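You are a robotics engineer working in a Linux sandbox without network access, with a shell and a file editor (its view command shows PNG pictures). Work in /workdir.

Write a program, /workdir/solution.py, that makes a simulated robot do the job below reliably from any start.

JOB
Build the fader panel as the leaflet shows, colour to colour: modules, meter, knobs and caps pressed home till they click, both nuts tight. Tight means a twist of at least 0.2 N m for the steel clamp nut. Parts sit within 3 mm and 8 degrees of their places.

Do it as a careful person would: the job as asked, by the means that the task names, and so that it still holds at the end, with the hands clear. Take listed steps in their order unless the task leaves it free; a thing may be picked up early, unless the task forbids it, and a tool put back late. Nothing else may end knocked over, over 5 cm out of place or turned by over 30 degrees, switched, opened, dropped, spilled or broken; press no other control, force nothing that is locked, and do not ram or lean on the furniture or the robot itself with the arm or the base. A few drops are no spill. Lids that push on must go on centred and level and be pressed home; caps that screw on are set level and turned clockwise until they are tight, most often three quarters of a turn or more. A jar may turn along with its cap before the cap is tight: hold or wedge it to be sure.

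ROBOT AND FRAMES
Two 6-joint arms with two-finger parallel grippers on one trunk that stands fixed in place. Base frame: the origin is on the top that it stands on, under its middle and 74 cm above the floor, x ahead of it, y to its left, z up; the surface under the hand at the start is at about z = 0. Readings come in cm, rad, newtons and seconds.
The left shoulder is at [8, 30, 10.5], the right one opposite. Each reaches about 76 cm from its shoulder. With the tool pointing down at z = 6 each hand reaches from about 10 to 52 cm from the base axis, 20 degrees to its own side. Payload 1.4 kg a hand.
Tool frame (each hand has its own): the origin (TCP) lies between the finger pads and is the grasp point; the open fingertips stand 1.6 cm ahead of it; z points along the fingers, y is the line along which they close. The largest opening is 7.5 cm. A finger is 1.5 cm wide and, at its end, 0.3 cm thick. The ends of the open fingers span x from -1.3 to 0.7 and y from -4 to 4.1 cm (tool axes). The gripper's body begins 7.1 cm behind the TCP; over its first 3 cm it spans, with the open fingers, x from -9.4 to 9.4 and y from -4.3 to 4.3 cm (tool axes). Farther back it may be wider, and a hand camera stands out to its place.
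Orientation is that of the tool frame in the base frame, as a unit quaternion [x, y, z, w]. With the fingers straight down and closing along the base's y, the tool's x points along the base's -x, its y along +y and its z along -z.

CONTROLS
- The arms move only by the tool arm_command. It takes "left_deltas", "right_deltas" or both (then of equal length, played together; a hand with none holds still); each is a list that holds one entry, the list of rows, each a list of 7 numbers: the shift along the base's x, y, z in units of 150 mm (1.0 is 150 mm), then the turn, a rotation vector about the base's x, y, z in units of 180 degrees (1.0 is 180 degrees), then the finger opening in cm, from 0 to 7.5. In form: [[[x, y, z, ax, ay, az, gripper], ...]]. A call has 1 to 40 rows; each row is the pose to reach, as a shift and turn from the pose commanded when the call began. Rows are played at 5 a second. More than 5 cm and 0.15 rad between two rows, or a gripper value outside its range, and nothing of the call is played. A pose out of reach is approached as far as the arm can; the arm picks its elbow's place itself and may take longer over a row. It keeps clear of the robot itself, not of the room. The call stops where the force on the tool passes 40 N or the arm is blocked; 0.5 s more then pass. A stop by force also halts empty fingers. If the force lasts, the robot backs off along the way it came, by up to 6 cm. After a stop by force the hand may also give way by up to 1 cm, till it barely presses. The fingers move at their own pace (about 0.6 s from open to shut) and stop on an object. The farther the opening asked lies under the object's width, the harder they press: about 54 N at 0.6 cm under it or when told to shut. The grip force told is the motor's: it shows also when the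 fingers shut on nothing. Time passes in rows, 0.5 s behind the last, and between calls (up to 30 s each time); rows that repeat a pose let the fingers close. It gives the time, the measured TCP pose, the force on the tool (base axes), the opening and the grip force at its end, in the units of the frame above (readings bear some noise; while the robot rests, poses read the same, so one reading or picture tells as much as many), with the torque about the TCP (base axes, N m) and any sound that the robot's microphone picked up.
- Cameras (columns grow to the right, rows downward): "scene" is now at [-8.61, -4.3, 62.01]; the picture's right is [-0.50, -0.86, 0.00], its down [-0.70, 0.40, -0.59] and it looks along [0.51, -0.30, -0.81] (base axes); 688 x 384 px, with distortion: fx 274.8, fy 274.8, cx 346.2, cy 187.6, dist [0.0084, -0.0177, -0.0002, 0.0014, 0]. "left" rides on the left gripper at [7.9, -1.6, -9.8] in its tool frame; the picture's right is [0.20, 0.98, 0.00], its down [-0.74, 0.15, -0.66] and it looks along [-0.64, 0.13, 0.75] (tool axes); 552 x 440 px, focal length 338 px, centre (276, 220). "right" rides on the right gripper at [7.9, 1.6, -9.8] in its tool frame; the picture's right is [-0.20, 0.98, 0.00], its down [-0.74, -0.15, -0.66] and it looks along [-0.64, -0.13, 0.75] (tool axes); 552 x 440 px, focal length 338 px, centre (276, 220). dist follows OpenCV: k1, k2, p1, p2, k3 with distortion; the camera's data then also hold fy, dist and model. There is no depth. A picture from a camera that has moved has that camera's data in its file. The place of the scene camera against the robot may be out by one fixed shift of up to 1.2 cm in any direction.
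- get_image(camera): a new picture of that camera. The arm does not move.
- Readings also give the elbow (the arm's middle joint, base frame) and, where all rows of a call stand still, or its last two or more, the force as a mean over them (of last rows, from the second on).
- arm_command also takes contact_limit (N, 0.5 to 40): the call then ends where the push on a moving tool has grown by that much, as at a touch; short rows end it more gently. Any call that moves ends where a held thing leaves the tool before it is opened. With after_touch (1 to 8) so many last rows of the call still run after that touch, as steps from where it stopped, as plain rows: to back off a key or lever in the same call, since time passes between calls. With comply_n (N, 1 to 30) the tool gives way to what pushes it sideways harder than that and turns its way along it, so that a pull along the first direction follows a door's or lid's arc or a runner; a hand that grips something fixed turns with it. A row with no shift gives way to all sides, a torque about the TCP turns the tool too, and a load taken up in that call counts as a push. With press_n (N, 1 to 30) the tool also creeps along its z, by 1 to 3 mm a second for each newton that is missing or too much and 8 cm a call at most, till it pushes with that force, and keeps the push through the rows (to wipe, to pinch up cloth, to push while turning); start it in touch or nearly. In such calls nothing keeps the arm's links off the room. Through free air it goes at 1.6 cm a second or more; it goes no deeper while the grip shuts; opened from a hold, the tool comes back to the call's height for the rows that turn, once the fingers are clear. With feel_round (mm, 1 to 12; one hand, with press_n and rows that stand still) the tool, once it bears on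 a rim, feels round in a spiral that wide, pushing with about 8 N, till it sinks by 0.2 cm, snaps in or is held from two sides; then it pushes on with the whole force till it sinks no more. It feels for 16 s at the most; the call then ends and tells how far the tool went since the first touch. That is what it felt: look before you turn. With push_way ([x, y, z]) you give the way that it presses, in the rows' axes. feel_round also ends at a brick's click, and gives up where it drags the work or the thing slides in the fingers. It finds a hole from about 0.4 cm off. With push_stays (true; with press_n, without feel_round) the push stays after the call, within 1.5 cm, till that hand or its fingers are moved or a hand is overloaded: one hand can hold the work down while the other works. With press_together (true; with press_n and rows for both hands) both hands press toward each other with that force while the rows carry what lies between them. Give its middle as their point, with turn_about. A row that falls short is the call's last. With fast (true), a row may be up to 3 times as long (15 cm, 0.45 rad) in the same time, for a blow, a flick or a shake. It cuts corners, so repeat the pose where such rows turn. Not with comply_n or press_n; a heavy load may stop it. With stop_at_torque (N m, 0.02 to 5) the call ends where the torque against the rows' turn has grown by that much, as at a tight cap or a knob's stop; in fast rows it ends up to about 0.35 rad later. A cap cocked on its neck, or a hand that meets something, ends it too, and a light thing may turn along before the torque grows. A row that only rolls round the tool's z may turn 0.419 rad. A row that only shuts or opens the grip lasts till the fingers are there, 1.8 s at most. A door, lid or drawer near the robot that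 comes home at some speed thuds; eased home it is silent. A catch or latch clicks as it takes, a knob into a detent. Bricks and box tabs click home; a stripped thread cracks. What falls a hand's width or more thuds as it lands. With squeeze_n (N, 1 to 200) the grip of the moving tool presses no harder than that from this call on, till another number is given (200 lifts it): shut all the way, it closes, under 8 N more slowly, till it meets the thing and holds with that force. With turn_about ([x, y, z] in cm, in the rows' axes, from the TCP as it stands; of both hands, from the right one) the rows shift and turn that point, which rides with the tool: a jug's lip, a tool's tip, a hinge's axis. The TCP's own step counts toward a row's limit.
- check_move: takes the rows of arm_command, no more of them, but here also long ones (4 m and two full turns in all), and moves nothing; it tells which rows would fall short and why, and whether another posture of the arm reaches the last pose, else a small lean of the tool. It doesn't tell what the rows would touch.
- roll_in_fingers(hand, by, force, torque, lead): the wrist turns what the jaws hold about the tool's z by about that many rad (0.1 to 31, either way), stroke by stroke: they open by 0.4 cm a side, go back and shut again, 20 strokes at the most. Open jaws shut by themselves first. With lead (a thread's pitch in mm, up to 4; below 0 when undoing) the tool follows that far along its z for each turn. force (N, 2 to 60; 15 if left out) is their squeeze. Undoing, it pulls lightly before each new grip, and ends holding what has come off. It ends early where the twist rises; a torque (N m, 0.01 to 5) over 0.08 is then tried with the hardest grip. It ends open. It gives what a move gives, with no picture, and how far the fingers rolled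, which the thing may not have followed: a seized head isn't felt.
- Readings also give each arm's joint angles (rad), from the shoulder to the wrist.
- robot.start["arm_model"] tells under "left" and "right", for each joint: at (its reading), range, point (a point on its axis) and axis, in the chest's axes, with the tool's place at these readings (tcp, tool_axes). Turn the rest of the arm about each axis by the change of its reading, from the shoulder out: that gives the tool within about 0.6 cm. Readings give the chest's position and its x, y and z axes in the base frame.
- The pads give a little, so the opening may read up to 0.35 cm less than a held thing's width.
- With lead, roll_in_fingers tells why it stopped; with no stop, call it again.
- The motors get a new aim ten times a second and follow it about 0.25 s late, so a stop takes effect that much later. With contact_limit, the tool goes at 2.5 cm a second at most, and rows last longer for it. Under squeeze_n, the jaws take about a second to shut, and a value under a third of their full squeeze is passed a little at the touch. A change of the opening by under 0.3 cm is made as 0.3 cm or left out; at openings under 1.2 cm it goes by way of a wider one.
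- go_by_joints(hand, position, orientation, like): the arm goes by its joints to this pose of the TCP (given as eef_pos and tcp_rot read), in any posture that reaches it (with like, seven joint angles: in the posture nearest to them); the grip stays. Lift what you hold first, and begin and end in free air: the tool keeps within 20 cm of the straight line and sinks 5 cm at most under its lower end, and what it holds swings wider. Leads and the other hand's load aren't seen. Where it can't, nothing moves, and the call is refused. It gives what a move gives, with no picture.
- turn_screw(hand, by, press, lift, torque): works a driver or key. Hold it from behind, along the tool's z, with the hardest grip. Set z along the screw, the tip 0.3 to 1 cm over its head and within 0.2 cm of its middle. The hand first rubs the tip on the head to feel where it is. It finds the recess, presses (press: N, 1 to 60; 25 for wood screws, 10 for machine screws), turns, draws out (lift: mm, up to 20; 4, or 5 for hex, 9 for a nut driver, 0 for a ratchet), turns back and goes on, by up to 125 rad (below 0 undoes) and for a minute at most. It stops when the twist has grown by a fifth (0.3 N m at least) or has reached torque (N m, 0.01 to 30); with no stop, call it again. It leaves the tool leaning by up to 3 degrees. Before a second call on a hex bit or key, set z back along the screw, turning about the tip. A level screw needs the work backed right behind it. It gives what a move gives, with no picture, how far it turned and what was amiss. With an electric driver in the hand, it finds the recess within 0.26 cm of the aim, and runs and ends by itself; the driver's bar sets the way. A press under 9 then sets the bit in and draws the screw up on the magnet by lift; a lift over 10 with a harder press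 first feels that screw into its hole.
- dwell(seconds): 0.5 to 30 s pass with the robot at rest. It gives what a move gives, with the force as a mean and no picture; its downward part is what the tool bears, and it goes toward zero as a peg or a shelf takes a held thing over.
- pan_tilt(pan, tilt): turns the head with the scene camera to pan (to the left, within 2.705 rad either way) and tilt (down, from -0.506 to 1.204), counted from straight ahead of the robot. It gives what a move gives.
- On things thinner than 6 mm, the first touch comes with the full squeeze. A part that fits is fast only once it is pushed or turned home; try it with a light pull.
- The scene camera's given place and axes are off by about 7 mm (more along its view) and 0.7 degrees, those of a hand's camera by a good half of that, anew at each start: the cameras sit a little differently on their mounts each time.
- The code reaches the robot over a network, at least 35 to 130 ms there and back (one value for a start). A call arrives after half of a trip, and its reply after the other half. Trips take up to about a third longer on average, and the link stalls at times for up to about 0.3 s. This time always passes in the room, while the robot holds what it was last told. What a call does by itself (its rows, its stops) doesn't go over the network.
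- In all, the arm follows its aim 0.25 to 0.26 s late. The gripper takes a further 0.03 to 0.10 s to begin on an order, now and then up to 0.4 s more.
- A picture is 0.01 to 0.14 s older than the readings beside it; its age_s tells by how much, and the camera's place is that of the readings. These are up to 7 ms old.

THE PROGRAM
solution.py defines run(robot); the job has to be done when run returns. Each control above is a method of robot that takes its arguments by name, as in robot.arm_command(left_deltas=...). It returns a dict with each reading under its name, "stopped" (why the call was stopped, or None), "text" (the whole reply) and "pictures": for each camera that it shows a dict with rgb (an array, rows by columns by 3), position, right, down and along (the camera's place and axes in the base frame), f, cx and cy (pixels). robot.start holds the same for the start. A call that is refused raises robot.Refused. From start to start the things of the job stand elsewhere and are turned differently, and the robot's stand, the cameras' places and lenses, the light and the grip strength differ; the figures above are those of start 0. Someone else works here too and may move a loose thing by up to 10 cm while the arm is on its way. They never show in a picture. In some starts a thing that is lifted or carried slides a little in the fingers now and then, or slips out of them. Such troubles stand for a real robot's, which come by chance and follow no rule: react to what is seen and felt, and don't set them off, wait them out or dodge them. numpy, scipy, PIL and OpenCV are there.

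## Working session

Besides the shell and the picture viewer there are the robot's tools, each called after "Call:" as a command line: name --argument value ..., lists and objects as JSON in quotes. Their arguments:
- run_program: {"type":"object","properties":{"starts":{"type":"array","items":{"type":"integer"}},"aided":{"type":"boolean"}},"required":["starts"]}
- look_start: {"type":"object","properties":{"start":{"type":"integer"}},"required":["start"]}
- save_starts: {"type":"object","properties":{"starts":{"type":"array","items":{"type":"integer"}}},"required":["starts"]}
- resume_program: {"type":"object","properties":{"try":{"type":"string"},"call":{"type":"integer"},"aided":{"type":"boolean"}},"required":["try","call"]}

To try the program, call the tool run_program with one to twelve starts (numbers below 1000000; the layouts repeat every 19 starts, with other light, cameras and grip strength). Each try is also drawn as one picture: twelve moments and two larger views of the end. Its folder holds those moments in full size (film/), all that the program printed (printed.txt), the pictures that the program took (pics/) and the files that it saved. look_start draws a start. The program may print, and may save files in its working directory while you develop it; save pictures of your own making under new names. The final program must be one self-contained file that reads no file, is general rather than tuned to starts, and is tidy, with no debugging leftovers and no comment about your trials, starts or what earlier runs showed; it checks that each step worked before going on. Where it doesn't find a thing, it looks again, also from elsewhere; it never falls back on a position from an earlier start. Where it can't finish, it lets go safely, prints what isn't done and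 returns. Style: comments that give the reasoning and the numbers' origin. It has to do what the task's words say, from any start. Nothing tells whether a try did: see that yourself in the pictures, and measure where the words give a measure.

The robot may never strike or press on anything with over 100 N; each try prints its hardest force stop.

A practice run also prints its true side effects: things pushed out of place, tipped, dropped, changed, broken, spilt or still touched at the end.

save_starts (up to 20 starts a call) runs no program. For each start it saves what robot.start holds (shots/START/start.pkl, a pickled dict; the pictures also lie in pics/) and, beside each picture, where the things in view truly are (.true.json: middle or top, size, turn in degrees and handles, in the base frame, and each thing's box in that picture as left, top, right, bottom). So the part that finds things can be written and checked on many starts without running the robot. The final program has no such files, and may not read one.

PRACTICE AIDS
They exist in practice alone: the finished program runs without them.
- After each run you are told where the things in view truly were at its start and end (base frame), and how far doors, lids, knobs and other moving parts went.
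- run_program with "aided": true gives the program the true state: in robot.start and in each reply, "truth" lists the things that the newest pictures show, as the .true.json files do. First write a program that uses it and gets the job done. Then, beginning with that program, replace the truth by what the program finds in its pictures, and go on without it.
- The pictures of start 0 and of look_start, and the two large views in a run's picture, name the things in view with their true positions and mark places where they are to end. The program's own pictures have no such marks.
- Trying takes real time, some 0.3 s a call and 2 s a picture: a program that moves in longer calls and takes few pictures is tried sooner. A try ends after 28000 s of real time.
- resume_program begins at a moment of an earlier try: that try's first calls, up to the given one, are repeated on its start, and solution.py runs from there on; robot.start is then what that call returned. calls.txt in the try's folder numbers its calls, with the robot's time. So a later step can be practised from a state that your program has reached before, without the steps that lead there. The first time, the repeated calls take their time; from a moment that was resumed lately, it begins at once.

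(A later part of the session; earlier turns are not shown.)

```bash
cd /workdir; cat src/a_geometry.py src/b_vision.py
```

```text
import functools
import itertools
import time

import cv2
import numpy as np
from scipy.spatial import ConvexHull
from scipy.spatial.transform import Rotation

# ---------------------------------------------------------------------------
# Poses are 4 x 4 matrices; lengths are in cm, angles in rad.
# ---------------------------------------------------------------------------

DEG = np.pi / 180
EX, EY, EZ = np.eye(3)


def unit(v):
    v = np.asarray(v, float)
    return v / np.maximum(np.linalg.norm(v, axis=-1, keepdims=True), 1e-12)


def rotation(vector):
    return cv2.Rodrigues(np.asarray(vector, float).reshape(3, 1))[0]


def rotation_vector(R):
    return Rotation.from_matrix(R).as_rotvec()


def pose(position=(0, 0, 0), R=None):
    T = np.eye(4)
    T[:3, 3] = position
    if R is not None:
        T[:3, :3] = R
    return T


def flat_pose(x, y, z, yaw=0.0):
    return pose((x, y, z), rotation(yaw * EZ))


def turn(vector):
    return pose(R=rotation(vector))


def inverse(T):
    return pose(-T[:3, :3].T @ T[:3, 3], T[:3, :3].T)


def apply(T, points):
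    return np.asarray(points, float) @ T[:3, :3].T + T[:3, 3]


def shifted(T, by):
    """T moved by a vector of the outer frame."""
    return pose(by) @ T


def small_pose(six):
    """The pose of a shift and a rotation vector."""
    return pose(six[:3], rotation(six[3:]))


def six_of(T):
    return np.r_[T[:3, 3], rotation_vector(T[:3, :3])]


def gap(A, B):
    """Shift and turn, in the outer frame's axes, that bring pose A to pose B."""
    return np.r_[B[:3, 3] - A[:3, 3], rotation_vector(B[:3, :3] @ A[:3, :3].T)]


def nudged(T, six):
    """The converse of gap()."""
    return pose(T[:3, 3] + six[:3], rotation(six[3:]) @ T[:3, :3])


def yaw_of(T):
    return np.arctan2(T[1, 0] - T[0, 1], T[0, 0] + T[1, 1])


def wrap(angle):
    return (angle + np.pi) % (2 * np.pi) - np.pi


def angle_between(a, b):
    return np.arccos(np.clip(unit(a) @ unit(b), -1, 1))


def adjoint(T):
    """Carries small motions (shift, turn) from the axes of T into the outer frame."""
    A = np.zeros((6, 6))
    A[:3, :3] = A[3:, 3:] = T[:3, :3]
    A[:3, 3:] = np.cross(T[:3, 3], T[:3, :3].T).T
    return A


def spread(frame, shift, twist):
    """Covariance of a pose that is uncertain along and about the axes of frame."""
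    S = adjoint(frame) * np.r_[np.broadcast_to(shift, 3), np.broadcast_to(twist, 3)]
    return S @ S.T


def carried(T, covariance):
    return adjoint(T) @ covariance @ adjoint(T).T
from a_geometry import *

# ---------------------------------------------------------------------------
# Edge models, and fitting them to a picture.
# ---------------------------------------------------------------------------

# Across an edge, towards a face of such a colour, this mix of R, G and B grows.
# The mix for blue is nought for the duller blue of the mat.
KEYS = {None: (0, 0, 0), "light": (1, 1, 1), "dark": (-1, -1, -1),
        "red": (1, -0.6, -0.4), "yellow": (0.6, 0.4, -1), "green": (-0.6, 1, -0.4),
        "blue": (-0.2, -1, 0.9)}


class Solid:
    """A convex body, which hides what is behind it and is in the fingers' way."""

    def __init__(self, corners, planes=None):
        self.corners = np.asarray(corners, float)
        if planes is None:
            planes = np.unique(ConvexHull(self.corners).equations.round(5), axis=0)
        self.planes = planes

    def moved(self, T):
        return Solid(apply(T, self.corners), self.planes @ inverse(T))

    def clearance(self, points):
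        """A lower bound of the points' distance from the body; below 0 inside it."""
        return (points @ self.planes[:, :3].T + self.planes[:, 3]).max(axis=-1)


def box_solid(low, high):
    planes = np.c_[np.r_[np.eye(3), -np.eye(3)], np.r_[-np.asarray(high, float), low]]
    return Solid(list(itertools.product(*zip(low, high))), planes)


class Shape:
    """Points along the edges of a rigid thing, its solids, and its paint: (corners, colour).

    Each point has its edge's direction, the normals of the two faces that meet
    there, a radius (a rounded edge is seen that far out from the point), the way
    into the first face, and colour keys for when the edge is an outline or a crease.
    """

    FIELDS = ("point", "along", "face1", "face2", "inward", "radius", "outline_key",
              "crease_key", "weight")
    VECTORS = ("along", "face1", "face2", "inward")

    def __init__(self, step=0.4):
        self.step = step
        self.solids, self.paint = [], []
        for name in self.FIELDS:
            setattr(self, name, np.zeros(0 if name in ("radius", "weight") else (0, 3)))

    def add(self, point, along, face1, face2, inward, radius=0.0, outline=None, crease=None,
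            weight=1.0):
        n = len(point)
        # The points of one edge share their errors, so a long edge counts less per point.
        values = (point, along, face1, face2, inward, radius, KEYS[outline], KEYS[crease],
                  weight / np.sqrt(n))
        for name, value in zip(self.FIELDS, values):
            old = getattr(self, name)
            setattr(self, name, np.concatenate([old, np.broadcast_to(value, (n,) + old.shape[1:])]))

    def line(self, a, b, face1, face2, inward=None, **style):
        a, b = np.asarray(a, float), np.asarray(b, float)
        n = max(2, int(np.linalg.norm(b - a) / self.step + 0.437))
        share = (np.arange(n) + 1.0) / (n + 1)
        inward = -np.asarray(face2, float) if inward is None else inward
        self.add(a + share[:, None] * (b - a), unit(b - a), face1, face2, inward, **style)

    def rectangle(self, x0, x1, y0, y1, z):
        """The sides of a level rectangle, each with its outward normal."""
        return [((x0, y0, z), (x0, y1, z), -EX), ((x1, y0, z), (x1, y1, z), EX),
                ((x0, y0, z), (x1, y0, z), -EY), ((x0, y1, z), (x1, y1, z), EY)]

    def box(self, x0, x1, y0, y1, z0, z1, colour=None, crease=None, round_by=0.0, edges="tsb",
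            weight=1.0):
        """A block; edges tells which count: top, sides (the upright ones), bottom."""
        self.solids.append(box_solid((x0, y0, z0), (x1, y1, z1)))
        self.paint.append((self.solids[-1].corners, colour))
        r = round_by
        x0, x1, y0, y1 = x0 + r, x1 - r, y0 + r, y1 - r
        style = dict(radius=r, outline=colour, weight=weight)
        for letter, z, up in (("t", z1 - r, EZ), ("b", z0 + r, -EZ)):
            if letter in edges:
                for a, b, out in self.rectangle(x0, x1, y0, y1, z):
                    self.line(a, b, up, out, crease=crease if letter == "t" else None, **style)
        if "s" in edges:
            for (x, nx), (y, ny) in itertools.product(((x0, -EX), (x1, EX)), ((y0, -EY), (y1, EY))):
                self.line((x, y, z0 + r), (x, y, z1 - r), nx, ny, **style)

    def patch(self, x0, x1, y0, y1, z, colour, up=EZ, weight=1.0):
        """A rectangle printed on a level face."""
        self.paint.append((np.array(list(itertools.product((x0, x1), (y0, y1), (z,)))), colour))
        for a, b, out in self.rectangle(x0, x1, y0, y1, z):
            self.line(a, b, up, up, inward=-out, crease=colour, weight=weight)

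    def pocket(self, x0, x1, y0, y1, z):
        """The rim of a recess, whose walls are darker than the face round it."""
        for a, b, out in self.rectangle(x0, x1, y0, y1, z):
            self.line(a, b, EZ, -out, outline="light", crease="light")

    def round_points(self, x, y, z, radius):
        n = max(12, 4 * int(2 * np.pi * radius / self.step / 4 + 0.437))
        angle = np.arange(n) * 2 * np.pi / n
        out = np.c_[np.cos(angle), np.sin(angle), np.zeros(n)]
        return (x, y, z) + radius * out, np.cross(EZ, out), out

    def ring(self, x, y, z, radius, up=EZ, weight=1.0, **style):
        """The rim of a round end."""
        point, along, out = self.round_points(x, y, z, radius)
        self.add(point, along, up, out, -out, weight=2 * weight, **style)

    def disc(self, x, y, z, radius, colour, up=EZ, weight=1.0):
        """A round mark or hole on a level face."""
        point, along, out = self.round_points(x, y, z, radius)
        self.add(point, along, up, up, -out, crease=colour, weight=2 * weight)

    def shaft(self, x, y, z0, z1, radius, colour=None, weight=1.0):
        """The side of a cylinder, which is seen as two outlines."""
        for side in (1, -1):
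            self.line((x, y, z0), (x, y, z1), np.zeros(3), np.zeros(3), radius=side * radius,
                      outline=colour, weight=weight)
        angle = np.arange(12) * np.pi / 6
        self.solids.append(Solid([(x + radius * np.cos(a), y + radius * np.sin(a), z)
                                  for a in angle for z in (z0, z1)]))
        self.paint.append((self.solids[-1].corners, colour))

    def moved(self, T):
        out = Shape(self.step)
        for name in self.FIELDS:
            value = getattr(self, name)
            setattr(out, name, value @ T[:3, :3].T if name in self.VECTORS else value)
        out.point = apply(T, self.point)
        out.solids = [solid.moved(T) for solid in self.solids]
        out.paint = [(apply(T, corners), colour) for corners, colour in self.paint]
        return out

    @classmethod
    def joined(cls, shapes):
        out = cls()
        for name in cls.FIELDS:
            setattr(out, name, np.concatenate([getattr(s, name) for s in shapes]))
        out.solids = [solid for s in shapes for solid in s.solids]
        out.paint = [coat for s in shapes for coat in s.paint]
        return out


def hidden(points, solids, grow):
    """Which points (camera frame) lie behind one of the solids, each grown by grow."""
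    if not solids or not len(points):
        return np.zeros(len(points), bool)
    planes = np.concatenate([s.planes for s in solids]).astype(np.float32)
    first = np.cumsum([0] + [len(s.planes) for s in solids[:-1]])
    rate = planes[:, :3] @ points.T.astype(np.float32)
    rate[np.abs(rate) < 1e-6] = 1e-6
    share = (grow - planes[:, 3:]) / rate
    enter = np.maximum.reduceat(np.where(rate < 0, share, 0), first)
    leave = np.minimum.reduceat(np.where(rate > 0, share, 1), first)
    return (enter < leave).any(axis=0)


class Picture:
    """An image with its lens. blockers are solids in the camera's frame, such as the fingers."""

    def __init__(self, data, name="scene"):
        self.name = name
        self.soft = cv2.GaussianBlur(np.asarray(data["rgb"], np.float32), (0, 0), 0.7)
        self.height, self.width = self.soft.shape[:2]
        self.focal = np.array([data["f"], data.get("fy", data["f"])], float)
        self.centre = np.array([data["cx"], data["cy"]]) - 0.5
        self.dist = np.asarray(data["dist"], float) if "dist" in data else None
        axes = np.c_[data["right"], data["down"], data["along"]]
        self.given = pose(data["position"], Rotation.from_matrix(axes).as_matrix())
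        self.camera = self.given
        self.blockers = []
        grey = self.soft.mean(axis=2)
        self.grain = max(0.15, 1.5 * float(np.median(np.abs(np.diff(grey, axis=1)))))

    def edge_field(self):
        """Strength and direction of the edges, as the cosine and sine of twice their normal's angle."""
        dx, dy = (cv2.Sobel(self.soft, cv2.CV_32F, *order, scale=0.25) for order in ((1, 0), (0, 1)))
        xx, xy, yy = (dx * dx).sum(2), (dx * dy).sum(2), (dy * dy).sum(2)
        clear = 4 * (2.5 * self.grain + 0.025 * self.soft.mean(axis=2)) ** 2
        return cv2.GaussianBlur(np.dstack([xx - yy, 2 * xy]) / (xx + yy + clear)[..., None], (0, 0), 1.3)

    def project(self, points):
        xy = points[..., :2] / np.maximum(points[..., 2:], 0.5)
        if self.dist is not None:
            k1, k2, p1, p2, k3 = self.dist
            x, y = xy[..., 0], xy[..., 1]
            r2 = np.minimum(x * x + y * y, 3.0)
            bulge = 1 + r2 * (k1 + r2 * (k2 + r2 * k3))
            xy = np.stack([x * bulge + 2 * p1 * x * y + p2 * (r2 + 2 * x * x),
                           y * bulge + p1 * (r2 + 2 * y * y) + 2 * p2 * x * y], axis=-1)
        return xy * self.focal + self.centre

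    def pixel(self, points):
        """Where points of the base frame appear."""
        return self.project(apply(inverse(self.camera), points))

    def on_level(self, pixel, z):
        """The points at height z (base frame) that pixels show."""
        xy = (np.asarray(pixel, float) - self.centre) / self.focal
        if self.dist is not None:
            xy = cv2.undistortPoints(xy.reshape(-1, 1, 2), np.eye(3), self.dist).reshape(xy.shape)
        ray = xy @ self.camera[:3, :2].T + self.camera[:3, 2]
        return self.camera[:3, 3] + ray * (np.asarray(z)[..., None] - self.camera[2, 3]) / np.minimum(ray[..., 2:], -1e-3)

    def inside(self, uv, border=3):
        return ((uv >= border) & (uv <= (self.width - 1 - border, self.height - 1 - border))).all(-1)

    def shows(self, points, solids=(), grow=0.1):
        """Which points (base frame) are in view, hidden neither by blockers nor by these solids."""
        back = inverse(self.camera)
        local = apply(back, points)
        seen = (local[:, 2] > 2) & self.inside(self.project(local))
        seen[seen] = ~hidden(local[seen], self.blockers + [s.moved(back) for s in solids], grow)
        return seen

    def sample(self, uv, image=None):
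        """Colours, or the values of another image, at an array (n, m, 2) of places."""
        image = self.soft if image is None else image
        return cv2.remap(image, uv.astype(np.float32), None, cv2.INTER_LINEAR,
                         borderMode=cv2.BORDER_REPLICATE)


class Edges:
    """The edge points of a shape that a picture shows when the shape is at T (camera frame)."""

    def __init__(self, picture, shape, T, blockers=(), anywhere=False):
        R = T[:3, :3].T
        point, along = apply(T, shape.point), shape.along @ R
        face1, face2, inward = shape.face1 @ R, shape.face2 @ R, shape.inward @ R
        sight = unit(point)
        seen1, seen2 = -(face1 * sight).sum(1), -(face2 * sight).sum(1)
        across = unit(np.cross(along, sight))
        curved = ~shape.face1.any(axis=1)
        outline = curved | (seen1 * seen2 < 0)
        away = np.where(curved, np.sign(shape.radius), np.sign(((face1 + face2) * across).sum(1)))
        point = point + across * (away * np.abs(shape.radius) * outline)[:, None]
        inward = np.where(outline[:, None], -across * away[:, None], inward)
        # A face seen edge-on brings two edges too close together to tell apart.
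        keep = curved | (np.maximum(seen1, seen2) > 0.15)
        keep &= outline | ((shape.radius == 0) & (np.minimum(seen1, seen2) > 0.12))
        keep &= (point[:, 2] > 2) & (np.abs((along * sight).sum(1)) < 0.97)
        if not anywhere:
            keep &= picture.inside(picture.project(point))
        index = np.flatnonzero(keep)
        near = point[index] - 0.05 * sight[index]
        covered = hidden(near, [s.moved(T) for s in shape.solids], -0.02)
        covered |= hidden(near - 0.25 * sight[index], list(blockers), 0.08)
        covered |= hidden(point[index], picture.blockers, 0.09)
        self.index = index = index[~covered]
        self.point, self.weight, self.outline = point[index], shape.weight[index], outline[index]
        self.uv = picture.project(self.point)
        self.tangent = unit(picture.project(self.point + 0.01 * along[index]) - self.uv)
        normal = self.tangent[:, ::-1] * (1, -1)
        into = picture.project(self.point + 0.01 * inward[index]) - self.uv
        self.normal = normal * np.where((normal * into).sum(1) < 0, -1, 1)[:, None]
        self.key = unit(np.where(self.outline[:, None], shape.outline_key[index],
                                 shape.crease_key[index]))
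        # How far each point moves across its edge, in pixels, for a small motion of the shape.
        depth = self.point[:, 2:]
        scaled = self.normal * picture.focal
        pull = np.c_[scaled, -(scaled * self.point[:, :2] / depth).sum(1)] / depth
        self.motion = np.c_[pull, np.cross(self.point, pull)]

    def __len__(self):
        return len(self.index)

    def profiles(self, picture, reach):
        """Edge strength (0 to 1) and raw contrast at half-pixel steps across each edge."""
        steps = np.arange(-2 * reach - 1, 2 * reach + 2) * 0.5
        places = self.uv[:, None] + steps[None, :, None] * self.normal[:, None]
        colour = sum(picture.sample(places + k * self.tangent[:, None]) for k in (-1.5, 0, 1.5)) / 3
        change = colour[:, 2:] - colour[:, :-2]
        contrast = np.linalg.norm(change, axis=2)
        keyed = np.einsum("nsc,nc->ns", change, self.key)
        contrast[(keyed < 0.1 * contrast) & self.key.any(axis=1)[:, None]] = 0
        contrast[~picture.inside(places[:, 1:-1], 1)] = 0
        # What counts as a clear edge scales with the grain and with the brightness there.
        clear = 2.5 * picture.grain + 0.025 * colour[:, 1:-1].mean(axis=2)
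        return steps[1:-1], contrast ** 2 / (contrast ** 2 + 2 * clear ** 2), contrast

    def match(self, picture, doubt):
        """Offset of the likeliest edge from each point, and its strength."""
        doubt = np.broadcast_to(doubt, len(self))
        steps, strength, contrast = self.profiles(picture, int(min(12, 2 + 2.5 * doubt.max())))
        peak = np.zeros_like(contrast, bool)
        peak[:, 1:-1] = (contrast[:, 1:-1] > contrast[:, :-2]) & (contrast[:, 1:-1] >= contrast[:, 2:])
        merit = peak * strength * contrast ** 0.5 * np.exp(-0.5 * (steps / doubt[:, None]) ** 2)
        best = np.clip(merit.argmax(axis=1), 1, len(steps) - 2)
        row = np.arange(len(self))
        a, b, c = (contrast[row, best + k] for k in (-1, 0, 1))
        offset = steps[best] + np.clip(0.25 * (c - a) / np.maximum(2 * b - a - c, 1e-6), -0.25, 0.25)
        return offset, strength[row, best] * peak[row, best]


def root(covariance):
    values, vectors = np.linalg.eigh(covariance)
    return vectors * np.sqrt(np.maximum(values, 1e-14))


class Fit:
    """A shape's pose T in the camera's frame, from its edges and a prior (T0, covariance).

    support is the share of the visible edge points that found an edge where the fit
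    puts them, count their number; information tells what the picture alone fixes.
    """

    NOISE = 0.35  # px: error of one whole edge

    def __init__(self, picture, shape, T0, covariance, blockers=(), start=None, search=True):
        self.T, self.covariance = T0 if start is None else start, covariance
        self.support, self.count, self.information = 0.0, 0, np.zeros((6, 6))
        S = root(covariance)
        z = np.zeros(6) if start is None else np.linalg.solve(S, six_of(start @ inverse(T0)))
        doubts = (1.5, 1.0, 0.8, 0.8) if search else (2.5, 1.5, 1.0, 0.8, 0.8)
        for round_ in range(2 * search + len(doubts)):
            edges = Edges(picture, shape, self.T, blockers)
            if len(edges) < 6:
                return
            J = edges.motion @ S
            if round_ < 2 * search:
                step = self.search(picture, edges, J, z, 1.0 if round_ == 0 else 0.4)
            else:
                doubt = doubts[round_ - 2 * search]
                offset, strength = edges.match(picture, doubt)
                step = np.zeros(6)
                for _ in range(4):
                    miss = (offset - J @ step) / (0.7 * doubt)
                    w = edges.weight * strength / (1 + miss ** 2) ** 2 / self.NOISE ** 2
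                    H = J.T @ (w[:, None] * J) + np.eye(6)
                    step = np.linalg.solve(H, J.T @ (w * offset) - z)
            z = z + step
            self.T = small_pose(S @ step) @ self.T
        self.covariance = S @ np.linalg.solve(H, S.T)
        self.information = edges.motion.T @ (w[:, None] * edges.motion)
        self.strain = float(np.linalg.norm(z))
        self.edges, self.found = edges, strength * (np.abs(offset - J @ step) < 1.0)
        self.count = len(edges)
        self.support = float(np.average(self.found, weights=edges.weight))

    @staticmethod
    def search(picture, edges, J, z, width):
        """The step that puts most points on edges: a random search that narrows down."""
        pick = np.unique(np.linspace(0, len(edges) - 1, 400).astype(int))
        size = width * np.linalg.norm(J, axis=1)
        reach = int(np.clip(3 * np.percentile(size, 80) + 2, 3, 45))
        strength = edges.profiles(picture, reach)[1][pick]
        J, weight, row = J[pick], edges.weight[pick] * len(edges) / len(pick), np.arange(len(pick))
        random = np.random.default_rng(0)
        best, steps = np.zeros((1, 6)), random.normal(size=(1500, 6)) * width
        # Directions in which the points move much are narrowed first.
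        gain, axes = np.linalg.eigh(J.T @ J / len(J))
        for blur in np.geomspace(max(0.8, reach / 7), 0.6, 5):
            table = cv2.GaussianBlur(strength, (2 * int(5 * blur) + 1, 1), 2 * blur, sigmaY=0.1,
                                     borderType=cv2.BORDER_CONSTANT) * np.sqrt(max(1, blur))
            steps = np.r_[best, steps]
            at = np.clip(np.rint(2 * (steps @ J.T + reach)).astype(int), 0, 4 * reach)
            score = table[row, at] @ weight - 0.25 * ((steps + z) ** 2).sum(1)
            best = steps[np.argsort(-score)[:12]]
            jitter = np.minimum(0.5 * width, 0.6 * blur / np.sqrt(gain + 1e-9))
            steps = np.repeat(best, 50, axis=0) + (random.normal(size=(600, 6)) * jitter) @ axes.T
        return best[0]


def best_fit(picture, shape, T0, covariance, blockers=(), tries=6, enough=0.7):
    """Fit() from several starts, for a prior so wide that it may lock on the wrong edges."""
    random, S = np.random.default_rng(1), root(covariance)
    best = Fit(picture, shape, T0, covariance, blockers)
    for _ in range(tries - 1):
        if best.support >= enough:
            break
        fit = Fit(picture, shape, T0, covariance, blockers, start=small_pose(S @ random.normal(size=6)) @ T0)
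        best = max(best, fit, key=lambda f: f.support * min(f.count, 60))
    return best
```

```bash
cd /workdir; cat src/c_models.py
```

```text
from b_vision import *

# ---------------------------------------------------------------------------
# The things of the job. Sizes are triangulated from hand camera pictures.
# Each frame has its origin in the middle of the thing's underside, z up.
# ---------------------------------------------------------------------------

COLOURS = ("red", "yellow", "blue", "green")  # the bays, from left (+y) to right
MAT = 1.0  # top of the parts board over the table
DECK = 4.37  # top of the console over the table
BAY_FLOOR = 1.95
BAY_Y = {colour: (1.5 - i) * 4.2 for i, colour in enumerate(COLOURS)}
PLATE = 2.68  # top of a module's face plate
POST_X = {"knob": 5.3, "fader cap": -2.59, "keycap": -6.72}
STUD_X, STUD_Y, STUD_TOP = 8.3, 9.7, 7.0
METER_X, METER_Y = -2.0, -13.3


def console_shape():
    """Origin on the table under the middle of the four bays; the studs are towards +x."""
    s = Shape(0.5)
    s.box(-10.19, 10.19, -17.19, 11.19, MAT, DECK)
    s.solids = [box_solid((x0, -17.19, MAT), (x1, 11.19, DECK)) for x0, x1 in ((-10.19, -7.57), (7.57, 10.19))]
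    walls = [11.19]
    for colour, y in BAY_Y.items():
        s.pocket(-7.57, 7.57, y - 1.87, y + 1.87, DECK)
        s.patch(-1.02, 5.02, y - 0.42, y + 0.42, BAY_FLOOR, "yellow", weight=0.5)
        s.patch(-9.97, -8.85, y - 1.71, y + 1.71, DECK, colour)
        walls += [y + 1.87, y - 1.87]
    walls.append(-17.19)
    s.solids += [box_solid((-10.19, a, MAT), (10.19, b, DECK)) for a, b in zip(walls[1::2], walls[::2])]
    s.pocket(METER_X - 3.37, METER_X + 3.37, METER_Y - 2.37, METER_Y + 2.37, DECK)
    for side in (1, -1):
        s.shaft(STUD_X, side * STUD_Y, DECK, STUD_TOP - 0.1, 0.295, weight=0.5)
    return s


def module_shape(colour):
    s = Shape(0.4)
    s.box(-8.6, 8.6, -2.04, 2.04, PLATE - 0.2, PLATE, colour="light", edges="t")
    s.box(-7.45, 7.45, -1.78, 1.78, 0, PLATE - 0.2, edges="sb", weight=0.5)
    s.box(0.65, 2.56, -1.27, 1.27, PLATE, 4.11, colour=colour)
    x = POST_X["fader cap"]
    s.patch(x - 2.57, x + 2.57, -0.16, 0.16, PLATE, "dark")
    s.step = 0.25
    s.box(x - 0.71, x + 0.71, -0.41, 0.41, PLATE, 2.75, colour="dark", edges="tb")
    s.solids.append(box_solid((x - 0.4, -0.15, PLATE), (x + 0.4, 0.15, 3.7)))
    x = POST_X["keycap"]
    s.box(x - 0.72, x + 0.72, -0.72, 0.72, PLATE, 2.77, colour="dark", edges="tb")
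    s.box(x - 0.245, x + 0.245, -0.245, 0.245, 2.77, 3.415, colour=colour, edges="ts")
    x = POST_X["knob"]
    s.ring(x, 0, 2.87, 0.55, weight=0.5)
    s.shaft(x, 0, 2.87, 3.67, 0.295, weight=0.3)
    return s


def meter_shape(colour=None):
    s = Shape(0.4)
    s.box(-3.6, 3.6, -2.58, 2.58, 1.91, 3.49, round_by=0.19)
    s.box(-3.26, 3.26, -2.26, 2.26, 0, 1.91, edges="sb")
    s.patch(-0.9, 2.89, -2.207, 2.207, 3.49, "light")
    s.step = 0.2
    s.disc(-2.1, 0, 3.49, 0.36, "light")
    return s


def bar_shape(colour=None):
    s = Shape(0.5)
    s.box(-1.0, 1.0, -10.79, 10.79, 0, 0.88)
    s.step = 0.2
    for side in (1, -1):
        s.disc(0, side * STUD_Y, 0.88, 0.34, "dark")
    return s


def gripper_solids(opening):
    """What the hand camera sees of fingers and gripper, in the tool's frame."""
    tip = [(0.78, -0.08, 1.45), (0.78, 0.3, 1.45), (-0.55, -0.08, 1.4), (-0.55, 0.3, 1.4)]
    knee = [(0.78, 0.76, -1.38), (0.78, 0.05, -1.38), (-2.9, 0.05, -1.38), (-1, 0.76, -1.38)]
    base = [(0.78, 2.45, -5), (0.78, 2.45, -7), (0.78, 0.25, -7), (-7, 0.25, -6), (-7, 0.25, -7), (-3, 2.45, -7)]
    solids = [box_solid((-5, -7, -9), (0.85, 7, -6.4))]
    for side in (1, -1):
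        solids += [Solid((np.array(part) + (0, opening / 2, 0)) * (1, side, 1)) for part in (tip + knee, knee + base)]
    return solids


def finger_shape(hand, opening):
    """The edges of the fingers that the hand camera sees clearly; it sits off to one side."""
    s = Shape(0.25)
    near = 1 if hand == "right" else -1
    for side in (1, -1):
        out = side * EY

        def edge(a, b, face1, face2):
            a, b = ((np.array(p) + (0, opening / 2, 0)) * (1, side, 1) for p in (a, b))
            s.line(a, b, unit(face1), unit(face2))

        edge((0.73, 0.277, 1.4), (0.73, 0.735, -1.38), EX, out + 0.2 * EZ - 0.4 * EX)
        edge((0.73, 0.735, -1.38), (0.73, 2.3, -5.09), EX, out + 0.5 * EZ - 0.4 * EX)
        if side != near or opening > 4:
            edge((-0.54, -0.056, 1.4), (-5.2, 0.23, -4), -out, EZ - EX)
            edge((0.73, -0.056, 1.4), (-0.54, -0.056, 1.4), -out, EZ)
        elif opening < 2.2:
            edge((0.73, -0.056, 1.4), (0.73, 0.28, -5.2), EX, -out)
    return s


def knob_shape(colour):
    s = Shape(0.2)
    s.shaft(0, 0, 0.88, 1.55, 0.793, colour)
    s.shaft(0, 0, 0.02, 0.88, 0.79)
    s.ring(0, 0, 1.55, 0.793, outline=colour)
    s.ring(0, 0, 0.02, 0.79, up=-EZ)
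    s.disc(0, 0, 0, 0.31, None, up=-EZ, weight=0.2)
    point, along, out = s.round_points(0, 0, 0.88, 0.793)
    s.add(point, along, out, out, EZ, crease=colour, weight=3)
    return s


def fader_shape(colour):
    s = Shape(0.2)
    s.box(-1.191, 1.191, -0.684, 0.684, 0.01, 1.28, colour=colour)
    s.patch(-0.1, 0.1, -0.656, 0.656, 1.32, "light")
    return s


def key_shape(colour):
    s = Shape(0.2)
    s.box(-0.931, 0.931, -0.931, 0.931, 0.02, 1.065, colour=colour)
    s.patch(-0.559, 0.559, -0.559, 0.559, 1.115, "light")
    return s


def nut_shape(colour=None):
    s = Shape(0.25)
    s.shaft(0, 0, 0, 1.25, 1.29)
    for z, up in ((1.25, EZ), (0, -EZ)):
        s.ring(0, 0, z, 1.29, up=up, weight=2)
        s.disc(0, 0, z, 0.28, "dark", up=up)
    return s


class Kind:
    """A sort of part.

    mark   its point that is easy to spot in a picture
    turns  in how many ways, round its z, it is the same; round ones get 24
    rests  its other ways of lying on a level, as turns from upright
    grips  (middle, closing direction, width) for the fingers
    """

    def __init__(self, name, shape_of, mark, turns, rests, grips):
        self.name, self.mark, self.turns = name, np.array(mark, float), turns
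        self.shapes = {colour: shape_of(colour) for colour in COLOURS + (None,)}
        self.corners = np.concatenate([s.corners for s in self.shapes[None].solids])
        self.middle = (self.corners.min(axis=0) + self.corners.max(axis=0)) / 2
        self.small = bool(np.ptp(self.corners, axis=0).max() < 3)
        self.limit = 0.55 if self.small else 0.4  # of the doubt with which it is still taken for found
        self.rests = [np.eye(3)] + [rotation(v) for v in rests]
        self.grips = [(np.array(p, float), axis, width) for p, axis, width in grips]


def round_grips(z, width):
    return [((0, 0, z), rotation(k * np.pi / 12 * EZ) @ EY, width) for k in range(12)]


SIDE_X, SIDE_Y, OVER = np.pi / 2 * EX, np.pi / 2 * EY, np.pi * EY
MODULE = Kind("module", module_shape, (1.6, 0, 3.7), 1, [1.47 * EX, -1.47 * EX],
              [((1.6, 0, 3.45), EY, 2.55), ((1.6, 0, 3.45), EX, 1.92)])
METER = Kind("meter", meter_shape, (1.0, 0, 3.49), 1, [], [((0, 0, 2.7), EY, 5.16)])
BAR = Kind("clamp bar", bar_shape, (0, STUD_Y, 0.88), 2, [], [((0, y, 0.44), EX, 2.0) for y in (0, 1.5, -1.5)])
NUT = Kind("nut", nut_shape, (0, 0, 1.25), 24, [SIDE_Y], round_grips(0.63, 2.58) + [((0, 0, 0.63), EZ, 1.25)])
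KNOB = Kind("knob", knob_shape, (0, 0, 1.22), 24, [SIDE_Y, OVER], round_grips(0.83, 1.6) + [((0, 0, 0.83), EZ, 1.66)])
FADER = Kind("fader cap", fader_shape, (0, 0, 0.65), 2, [SIDE_X, SIDE_Y, OVER],
             [((0, 0, 0.65), axis, width) for axis, width in ((EY, 1.4), (EX, 2.4), (EZ, 1.3))])
KEY = Kind("keycap", key_shape, (0, 0, 0.55), 4, [SIDE_Y, OVER],
           [((0, 0, 0.55), axis, width) for axis, width in ((EY, 1.9), (EX, 1.9), (EZ, 1.1))])
CAPS = (KNOB, FADER, KEY)
CONSOLE = console_shape()
```

```bash
cd /workdir; cat src/d_arm.py src/e_space.py
```

```text
from c_models import *

# ---------------------------------------------------------------------------
# An arm: where it truly is, and how to get it to a pose in spite of friction.
# ---------------------------------------------------------------------------

OPEN = 7.5
TIP = 1.48  # the fingertips' place along the tool's z, from touching the console


class Chain:
    """The arm's joints, from robot.start["arm_model"]."""

    MOVING = [0, 1, 3, 4, 5, 6]  # the third of the seven readings is a dummy

    def __init__(self, start, hand):
        model = start["arm_model"][hand]
        chest = pose(start["chest position"], np.array(start["chest axes"]).T)
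        self.at, self.range = (np.array(model[k])[self.MOVING] for k in ("at", "range"))
        self.points = apply(chest, np.array(model["point"])[self.MOVING])
        self.axes = unit(np.array(model["axis"])[self.MOVING] @ chest[:3, :3].T)
        axes = Rotation.from_matrix(np.array(model["tool_axes"]).T).as_matrix()
        self.tool = chest @ pose(model["tcp"], axes)
        # With these readings the upper arm stands upright and the rest points along +x.
        self.square = np.array([0, 0, np.pi / 2, 0, np.pi / 2, 0])
        tool, axes, points = self.frames(self.square)
        self.sign = np.sign([axes[0, 2], axes[1, 1], axes[2, 1], axes[3, 1], axes[4, 2], axes[5, 0]])
        self.foot = points[0]
        wrist = np.array([points[4, 0], points[0, 1], points[5, 2]])
        self.wrist_in_tool = apply(inverse(tool), wrist)
        self.tool_axes = tool[:3, :3]
        # The arm's plane as complex numbers: outward + 1j * upward.
        plane = [complex(p[0] - self.foot[0], p[2]) for p in (*points[1:4], wrist)]
        self.shoulder, self.links = plane[0], np.diff(plane)

    def frames(self, q):
        """The tool's pose, and each joint's axis and a point on it."""
        R, t = np.eye(3), np.zeros(3)
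        axes, points = np.empty((6, 3)), np.empty((6, 3))
        for j, angle in enumerate(np.asarray(q) - self.at):
            axes[j], points[j] = R @ self.axes[j], R @ self.points[j] + t
            R = R @ rotation(self.axes[j] * angle)
            t = points[j] - R @ self.points[j]
        return pose(t, R) @ self.tool, axes, points

    def forward(self, q):
        return self.frames(q)[0]

    def jacobian(self, q, point=None):
        """Shift of a point (the TCP if none is given) and turn, per rad of each joint."""
        T, axes, points = self.frames(q)
        return np.r_[np.cross(axes, (T[:3, 3] if point is None else point) - points).T, axes.T]

    def solve(self, T):
        """Joint angles (elbow up) for a tool pose, or None if the arm is too short."""
        w = apply(T, self.wrist_in_tool) - self.foot
        heading = np.arctan2(w[1], w[0])
        R = rotation(-heading * EZ) @ T[:3, :3] @ self.tool_axes.T
        pitch = np.arctan2(-R[2, 0], R[0, 0])
        swing = np.arcsin(np.clip(R[1, 0], -1, 1))
        roll = np.arctan2(-R[1, 2], R[1, 1])
        upper, fore, hand = self.links
        span = complex(np.hypot(w[0], w[1]), w[2] + self.foot[2]) - self.shoulder - hand * np.exp(-1j * pitch)
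        bend = (abs(span) ** 2 - abs(upper) ** 2 - abs(fore) ** 2) / (2 * abs(upper) * abs(fore))
        if abs(bend) >= 1:
            return None
        elbow = np.arccos(bend) + np.angle(fore / upper)
        lift = np.angle((upper + fore * np.exp(-1j * elbow)) / span)
        return self.square + self.sign * [heading, lift, elbow, wrap(pitch - lift - elbow), swing, roll]

    def weight_torque(self, q):
        """Rough torque (N m) of the arm's own weight on each joint; it only scales the sag."""
        T, axes, p = self.frames(q)
        centres = np.array([(p[1] + p[2]) / 2, (p[2] + p[3]) / 2, p[3], p[4], apply(T, -11 * EZ)])
        weights = np.triu(np.tile([13.7, 9.8, 4.4, 3.9, 8.8], (6, 1)), -1)
        levers = weights @ centres - weights.sum(1)[:, None] * p
        return (axes[:, 1] * levers[:, 0] - axes[:, 0] * levers[:, 1]) / 100


class Calibration:
    """What lies between the joint readings and the true poses of tool and camera.

    A state is (readings, the side of its backlash that each joint is on).
    """

    ZERO, FOOT, SAG, LASH, MOUNT = (slice(k, k + 6) for k in range(0, 30, 6))
    # Usual values and their spread. The task gives 2 to 6 degrees for the tool and about
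    # 4 mm for the camera; sag (rad per N m) and backlash are from pictures of the console.
    USUAL = np.r_[np.zeros(12), np.array([0, 0, 0, 0.4, 0.7, 0]) * DEG,
                  np.array([0.15, 0.04, 0.02, 0.05, 0.08, 0.09]) * DEG, np.zeros(6)]
    SPREAD = np.r_[np.array([1.5, 1.5, 1.5, 2.5, 2.5, 2.5]) * DEG, 1.0, 1.0, 0.6, np.full(3, 0.25 * DEG),
                   np.array([0.001, 0.05, 0.08, 0.3, 0.3, 0.1]) * DEG, np.full(6, 0.05 * DEG),
                   np.full(3, 0.3), np.full(3, 0.3 * DEG)]
    # The right camera in its tool frame; the left one is its mirror image.
    RIGHT_MOUNT = small_pose(np.array([7.87, 1.623, -9.853, -0.5154, -0.6319, 1.6895]))

    def __init__(self, chain, hand):
        self.chain = chain
        self.design = self.RIGHT_MOUNT
        if hand == "left":
            self.design = np.diag([1, -1, 1, 1]) @ self.design @ np.diag([-1, 1, 1, 1])
        self.value, self.covariance = self.USUAL.copy(), np.diag(self.SPREAD ** 2)
        self.sightings = []

    @property
    def mount(self):
        return self.design @ small_pose(self.value[self.MOUNT])

    def slack(self, q, side):
        """True joint angles less their readings."""
        v = self.value
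        return v[self.ZERO] + v[self.SAG] * self.chain.weight_torque(q) - v[self.LASH] * side

    def tool(self, q, side=0.0):
        return small_pose(self.value[self.FOOT]) @ self.chain.forward(q + self.slack(q, side))

    def true_joints(self, T):
        return self.chain.solve(inverse(small_pose(self.value[self.FOOT])) @ T)

    def readings(self, T):
        """The joint readings with which the tool truly is at T, or None."""
        q = self.true_joints(T)
        return None if q is None else q - self.slack(q - self.value[self.ZERO], 0.0)

    def expect(self, state, place):
        """A thing's pose in the camera, its change with each parameter, and its scatter.

        A state of None stands for a thing that is at that place in the tool's frame.
        """
        if state is None:
            J = np.c_[np.zeros((6, 24)), -np.eye(6)]
            return inverse(self.mount) @ place, J, spread(inverse(self.mount), 0.06, 0.25 * DEG)
        q, side = state
        back = inverse(self.tool(q, side) @ self.mount)
        joints = -adjoint(back @ small_pose(self.value[self.FOOT])) @ self.chain.jacobian(
            q + self.slack(q, side), np.zeros(3))
        J = np.c_[joints, -adjoint(back), joints * self.chain.weight_torque(q), -joints * side, -np.eye(6)]
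        # The readings come in steps of 0.1 degrees.
        scatter = joints @ joints.T * (0.06 * DEG) ** 2 + spread(np.eye(4), 0.02, 0.03 * DEG)
        return back @ place, J, scatter

    def prior(self, state, place):
        T, J, scatter = self.expect(state, place)
        return T, J @ self.covariance @ J.T + scatter

    def learn(self, state, place, fit):
        """Adds a sighting of a thing whose place is known, and solves for all of them anew."""
        self.sightings.append((state, place, fit.T, np.linalg.inv(fit.information + 1e-3 * np.eye(6))))
        del self.sightings[12:-40]
        for _ in range(3 if len(self.sightings) < 8 else 1):
            H, g = np.diag(self.SPREAD ** -2), (self.USUAL - self.value) / self.SPREAD ** 2
            for state, place, seen, blur in self.sightings:
                T, J, scatter = self.expect(state, place)
                miss, W = six_of(seen @ inverse(T)), np.linalg.inv(scatter + blur)
                if seen is not fit.T:
                    W = W / max(1.0, miss @ W @ miss / 20)
                H, g = H + J.T @ W @ J, g + J.T @ W @ miss
            self.covariance = np.linalg.inv(H)
            self.value = self.value + self.covariance @ g


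class Arm:
    """Drives one arm by its joints.

    A joint follows its command (aim) only when that leads it by more than its friction
    allows, so every move is commanded that much farther. The lead that each joint needs,
    backwards and forwards, is learnt from where the moves end.
    """

    DRAG = np.array([0.007, 0.016, 0.012, 0.009, 0.012, 0.009])  # rad, from step responses
    STIFFNESS = np.array([80, 85, 75, 7, 7, 7.0])  # N m per rad, from pressing on the console
    SLIP = 0.0025  # rad: scatter of the place where a joint sticks again
    STEP = np.array([4.6, 0.14])  # a row may go 5 cm and 0.15 rad
    SUBSETS = np.array(list(itertools.product((0, 1), repeat=6)), bool)[1:]

    def __init__(self, robot, hand):
        self.robot, self.hand = robot, hand
        self.chain = Chain(robot.start, hand)
        self.model = Calibration(self.chain, hand)
        self.q, self.side = self.joints_in(robot.start), np.zeros(6)
        self.aim, self.aim_known = self.q.copy(), False
        self.leads = np.array([-self.DRAG, self.DRAG])
        self.grip = OPEN
        self.read(robot.start)

    def joints_in(self, reply):
        return np.array(reply[self.hand + "_joint angles"])[Chain.MOVING]

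    @property
    def lash(self):
        return np.maximum(self.model.value[Calibration.LASH], 2e-4)

    @property
    def state(self):
        return self.q.copy(), self.side.copy()

    @property
    def here(self):
        """The joint readings that stand for the present pose, backlash taken out."""
        return self.q - self.lash * self.side

    @property
    def tool(self):
        return self.model.tool(self.q, self.side)

    def moved_to(self, q):
        self.side = np.clip(self.side + (q - self.q) / self.lash, -1, 1)
        self.q = q

    def read(self, reply):
        self.reply = reply
        self.moved_to(self.joints_in(reply))
        self.opening = reply[self.hand + "_opening"]
        self.force = np.array(reply.get(self.hand + "_mean force", reply[self.hand + "_wrist_force"]))
        return reply

    def set_aim(self, aim):
        """Commands the joints outright; rows only tell changes, and stops and presses alter the command."""
        T = self.chain.forward(aim)
        self.read(self.robot.go_by_joints(hand=self.hand, position=T[:3, 3].tolist(),
                                          orientation=Rotation.from_matrix(T[:3, :3]).as_quat().tolist(),
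                                          like=np.insert(aim, 2, 0.0).tolist()))
        self.aim, self.aim_known = np.array(aim), not self.reply["stopped"]

    def relax(self):
        """Takes all push off the joints."""
        self.set_aim(np.clip(self.q + self.leads.mean(axis=0), *(self.chain.range + (0.01, -0.01)).T))

    def command(self, aims, free=True, **options):
        """Plays joint commands as rows. free tells that the tool touches nothing at the end."""
        steps, last = [], self.aim
        for aim in aims:
            n, size = 0, 1.0
            while size >= 1:
                n = max(n + 1, int(n * size))
                between = [last + (aim - last) * k / n for k in range(n + 1)]
                poses = [self.chain.forward(q) for q in between]
                size = max((np.linalg.norm(gap(A, B).reshape(2, 3), axis=1) / self.STEP).max()
                           for A, B in zip(poses, poses[1:]))
            steps, last = steps + between[1:], aim
        before = self.q
        for first in range(0, len(steps), 40):
            part, origin = steps[first:first + 40], self.chain.forward(self.aim)
            rows = [np.r_[gap(origin, self.chain.forward(aim)) / np.repeat([15, np.pi], 3), self.grip].tolist()
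                    for aim in part]
            reply = self.robot.arm_command(**{self.hand + "_deltas": [rows]}, **options)
            if not reply["stopped"]:
                for aim in part[:-1]:
                    self.moved_to(np.clip(self.q, aim - self.leads[1], aim - self.leads[0]))
            self.aim = part[-1].copy()
            self.read(reply)
            if reply["stopped"] or "press_n" in options:
                self.aim, self.aim_known = self.q.copy(), False
                return reply
        if free and self.aim_known:
            lead = self.aim - self.q
            for way, sign in enumerate((-1, 1)):
                # A joint that slid shows its lead; one that should have shows that it needs more.
                shown = ((np.abs(self.q - before) > 0.003) & (sign * self.side > 0.5) & (sign * lead > 0)
                         | (sign * (lead - self.leads[way]) > 0))
                change = np.clip(lead - self.leads[way], -0.008, 0.008)
                self.leads[way] += 0.5 * shown * change
        return reply

    def leading(self, path):
        """The commands with which the joints pass along a path of readings."""
        aims, last, aim = [], self.here, self.q + self.leads.mean(axis=0)
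        for q in path:
            moves = np.abs(q - last) > 0.001
            aim = np.where(moves, q + np.where(q > last, self.leads[1] + self.lash, self.leads[0] - self.lash), aim)
            last = np.where(moves, q, last)
            aims.append(aim)
        return aims

    def follow(self, path, **options):
        if not self.aim_known:
            self.relax()
        return self.command(self.leading(path), **options)

    def reaches(self, T, margin=0.05):
        """The readings for a pose, if no joint comes nearer than margin to its end."""
        q = self.model.readings(T)
        if q is None or (q < self.chain.range[:, 0] + margin).any() or (q > self.chain.range[:, 1] - margin).any():
            return None
        return q

    def line(self, goal, step=1.5, origin=None):
        """The readings along the straight line to a pose; None if it leaves the arm's reach."""
        origin = self.tool if origin is None else origin
        way = gap(origin, goal)
        n = int(max(np.linalg.norm(way[:3]) / step, np.linalg.norm(way[3:]) / 0.1)) + 1
        path = [self.reaches(nudged(origin, way * k / n), 0.015) for k in range(1, n + 1)]
        return None if any(q is None for q in path) else path

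    def settle(self, goal, shift=0.1, twist=1.0 * DEG, point=np.zeros(3), tries=6):
        """Small corrections until a point of the tool is near its goal; both bounds may be per axis."""
        q = self.model.readings(goal)
        bounds = np.r_[np.broadcast_to(shift, 3), np.broadcast_to(twist, 3)]
        J = self.chain.jacobian(q, apply(self.chain.forward(q), point)) / bounds[:, None]
        for attempt in range(tries + 1):
            miss = J @ (q - self.here)
            if miss @ miss < 1 or attempt == tries:
                return bool(miss @ miss < 1)
            # Each joint that is moved adds its scatter, so only those move that are worth it.
            best = np.inf
            for joints in self.SUBSETS:
                A = J[:, joints]
                change = np.linalg.solve(A.T @ A + np.eye(joints.sum()) / 0.05 ** 2, A.T @ miss)
                cost = ((miss - A @ change) ** 2).sum() + (A ** 2).sum() * self.SLIP ** 2
                if cost < best and np.abs(change).min() > 0.0011:
                    best, step = cost, np.eye(6)[:, joints] @ change
            if best == np.inf:
                return True
            self.follow([self.here + step])

    def set_grip(self, opening, **options):
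        self.grip = float(np.clip(opening, 0, OPEN))
        return self.command([self.aim], free=False, **options)

    def picture(self):
        picture = Picture(self.robot.get_image(camera=self.hand)["pictures"][self.hand], self.hand)
        picture.state = self.state
        picture.camera = self.tool @ self.model.mount
        back = inverse(self.model.mount)
        picture.blockers = [solid.moved(back) for solid in gripper_solids(self.opening)]
        return picture
from d_arm import *

# ---------------------------------------------------------------------------
# What is in the hand's way, and ways round it.
# ---------------------------------------------------------------------------

BOARD = (-11.6, 20.4, -43.2, 37.2)  # the parts board: x and y bounds in the console's frame


def post_solid(x, y, radius, z0, z1):
    angle = np.arange(8) * np.pi / 4
    return Solid([(x + 1.04 * radius * np.cos(a), y + 1.04 * radius * np.sin(a), z) for a in angle for z in (z0, z1)])


def room_solids(console):
    """Board, leaflet, walls and cloth as the scene camera shows them round the console,
    each with a centimetre to spare but the board; then the robot's own mast and feet."""
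    lean = 28 * np.tan(20 * DEG)
    room = [box_solid((BOARD[0], BOARD[2], -5), (BOARD[1], BOARD[3], MAT)),
            Solid([(x, y, z) for y in (-26, 20) for x, z in ((22.0, 0), (40, 0), (22.0 + lean, 28), (40, 28))]),
            box_solid((42, -100, 0), (60, 100, 90)), box_solid((-60, 65, 0), (60, 90, 90)),
            box_solid((-12, -80, 0), (14, -49, 7))]
    robot = [post_solid(0, 0, 5.2, 0, 1.5), post_solid(0, 0, 3.6, 0, 70)]
    for y in (30, -30):
        robot += [box_solid((2.5, y - 10.2, 0), (9.8, y + 10.2, 0.5)), post_solid(6.2, y, 3.6, 0, 13)]
    return [box_solid((-100, -150, -9), (150, 150, 0))] + [s.moved(console) for s in room] + robot


def hand_points(opening):
    """Points on the hand (tool frame), and how much room to leave round each."""
    fingers = []
    for z in (TIP, 1.0, 0.5, 0.0, -0.7, -1.4, -2.5, -3.7, -5.0, -6.5):
        far = max(-7.0, -0.54 - 0.86 * (TIP - z))
        thick = np.interp(z, (-5.1, -1.4, TIP), (2.4, 0.74, 0.28))
        for share in np.linspace(0, 1, min(6, int((0.73 - far) / 0.7) + 2)):
            x, out = 0.73 + share * (far - 0.73), thick + share * (0.28 - thick)
            fingers += [(x, side * (opening / 2 + y), z) for side in (1, -1) for y in (0, out)]
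    # The body's size is given for its first 3 cm; the wrist behind it is off the tool's axis.
    body = [(x, y, -7.1) for x in np.linspace(-9.4, 9.4, 9) for y in np.linspace(-4.3, 4.3, 5)]
    body += [(x, y, -11.5) for x in np.linspace(-9.4, 9.4, 5) for y in (-4.3, 0, 4.3)]
    body += [(x, y, z) for x in (-8.4, -4.4, -0.4) for y in (-4, 0, 4) for z in (-16, -21)]
    return np.array(fingers + body), np.r_[np.zeros(len(fingers)), np.full(len(body), 0.3)]


class Obstacles:
    """Solids gathered for quick tests of many points."""

    def __init__(self, solids):
        self.solids = list(solids)
        self.low = np.array([s.corners.min(axis=0) for s in self.solids])
        self.high = np.array([s.corners.max(axis=0) for s in self.solids])

    def clearance(self, points, pad=0.0, most=3.0):
        """The least distance of the points from the solids, or most if it is more than that."""
        near = ((self.low < points.max(axis=0) + most) & (self.high > points.min(axis=0) - most)).all(axis=1)
        solids = [s for s, is_near in zip(self.solids, near) if is_near]
        if not solids:
            return most
        planes = np.concatenate([s.planes for s in solids])
        first = np.cumsum([0] + [len(s.planes) for s in solids[:-1]])
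        distance = np.maximum.reduceat(planes[:, :3] @ points.T + planes[:, 3:], first)
        return min(most, float((distance - pad).min()))


def arm_solids(arm):
    """An arm as boxes, for the other one to keep away from and to know what it hides."""
    joints = arm.chain.frames(arm.q)[2]
    cube = np.array(list(itertools.product((-4, 4), repeat=3)))
    ends = [joints[1], joints[2], joints[3], apply(arm.tool, (-4.4, 0, -14))]
    links = [Solid(np.r_[a + cube, b + cube]) for a, b in zip(ends, ends[1:])]
    return links + [Solid(apply(arm.tool, hand_points(arm.opening)[0])[::3])]


def raised(arm, q, height):
    """Readings for the same pose that much higher; where the wrist or the reach ends, as near as may be."""
    T = shifted(arm.model.tool(q), height * EZ)
    inward = unit((arm.chain.foot - T[:3, 3]) * (1, 1, 0))
    for back in range(12):
        lifted = arm.model.readings(shifted(T, back * inward))
        if lifted is not None:
            return np.clip(lifted, *(arm.chain.range + (0.05, -0.05)).T)
    return q


def plan_way(arm, goal, obstacles, load=np.zeros((0, 3))):
    """A path of readings to the goal (readings): up, across by the joints, and down.

    load holds points of a held thing in the tool's frame. None if no free way is found.
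    """
    points, pad = hand_points(max(arm.opening, min(arm.grip, OPEN)))
    points, pad = np.r_[points, load], np.r_[pad, np.zeros(len(load))]

    def room(q):
        return obstacles.clearance(apply(arm.model.tool(q), points), pad)

    def free(a, b, margin):
        n = int(np.abs(b - a) @ (45, 35, 30, 22, 22, 14) / 2.5) + 1
        order = np.argsort(np.abs(np.arange(n + 1) - n / 2))
        return all(room(a + (b - a) * k / n) >= margin for k in order)

    def steps(q, height):
        return [raised(arm, q, h) for h in np.arange(1.5, height + 0.1, 1.5)]

    start, random = arm.here, np.random.default_rng(0)
    heights = sorted(itertools.product((0, 3, 6, 9, 12), repeat=2), key=sum)
    for margin in (2.0, 1.0, 0.3):
        for up, down in heights:
            rise, fall = [start] + steps(start, up), ([goal] + steps(goal, down))[::-1]
            if min(room(rise[-1]), room(fall[0])) < margin:
                continue
            # A corner is given twice, so that the lagging arm doesn't cut it.
            ends = rise[2::2] + rise[-1:] * bool(up), fall[:1] * bool(down) + fall
            if free(rise[-1], fall[0], margin):
                return ends[0] + ends[1]
            for _ in range(30 if up == down >= 6 else 0):
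                via = (rise[-1] + fall[0]) / 2 + random.normal(size=6) * (0.3, 0.3, 0.3, 0.2, 0.2, 0.6)
                via = np.clip(via, *(arm.chain.range + (0.05, -0.05)).T)
                if free(rise[-1], via, margin) and free(via, fall[0], margin):
                    return ends[0] + [via] + ends[1]
    return None


DOWN = np.diag([-1.0, 1.0, -1.0])  # the tool's axes with the fingers down and the camera looking along +x


def tool_pose(position, yaw=0.0, tilt=0.0):
    """Fingers down, the camera looking towards yaw; a tilt swings the fingertips that way."""
    return pose(position, rotation(yaw * EZ) @ rotation(-tilt * EY) @ DOWN)


def heading_of(arm, point):
    return np.arctan2(point[1] - arm.chain.foot[1], point[0] - arm.chain.foot[0])
```

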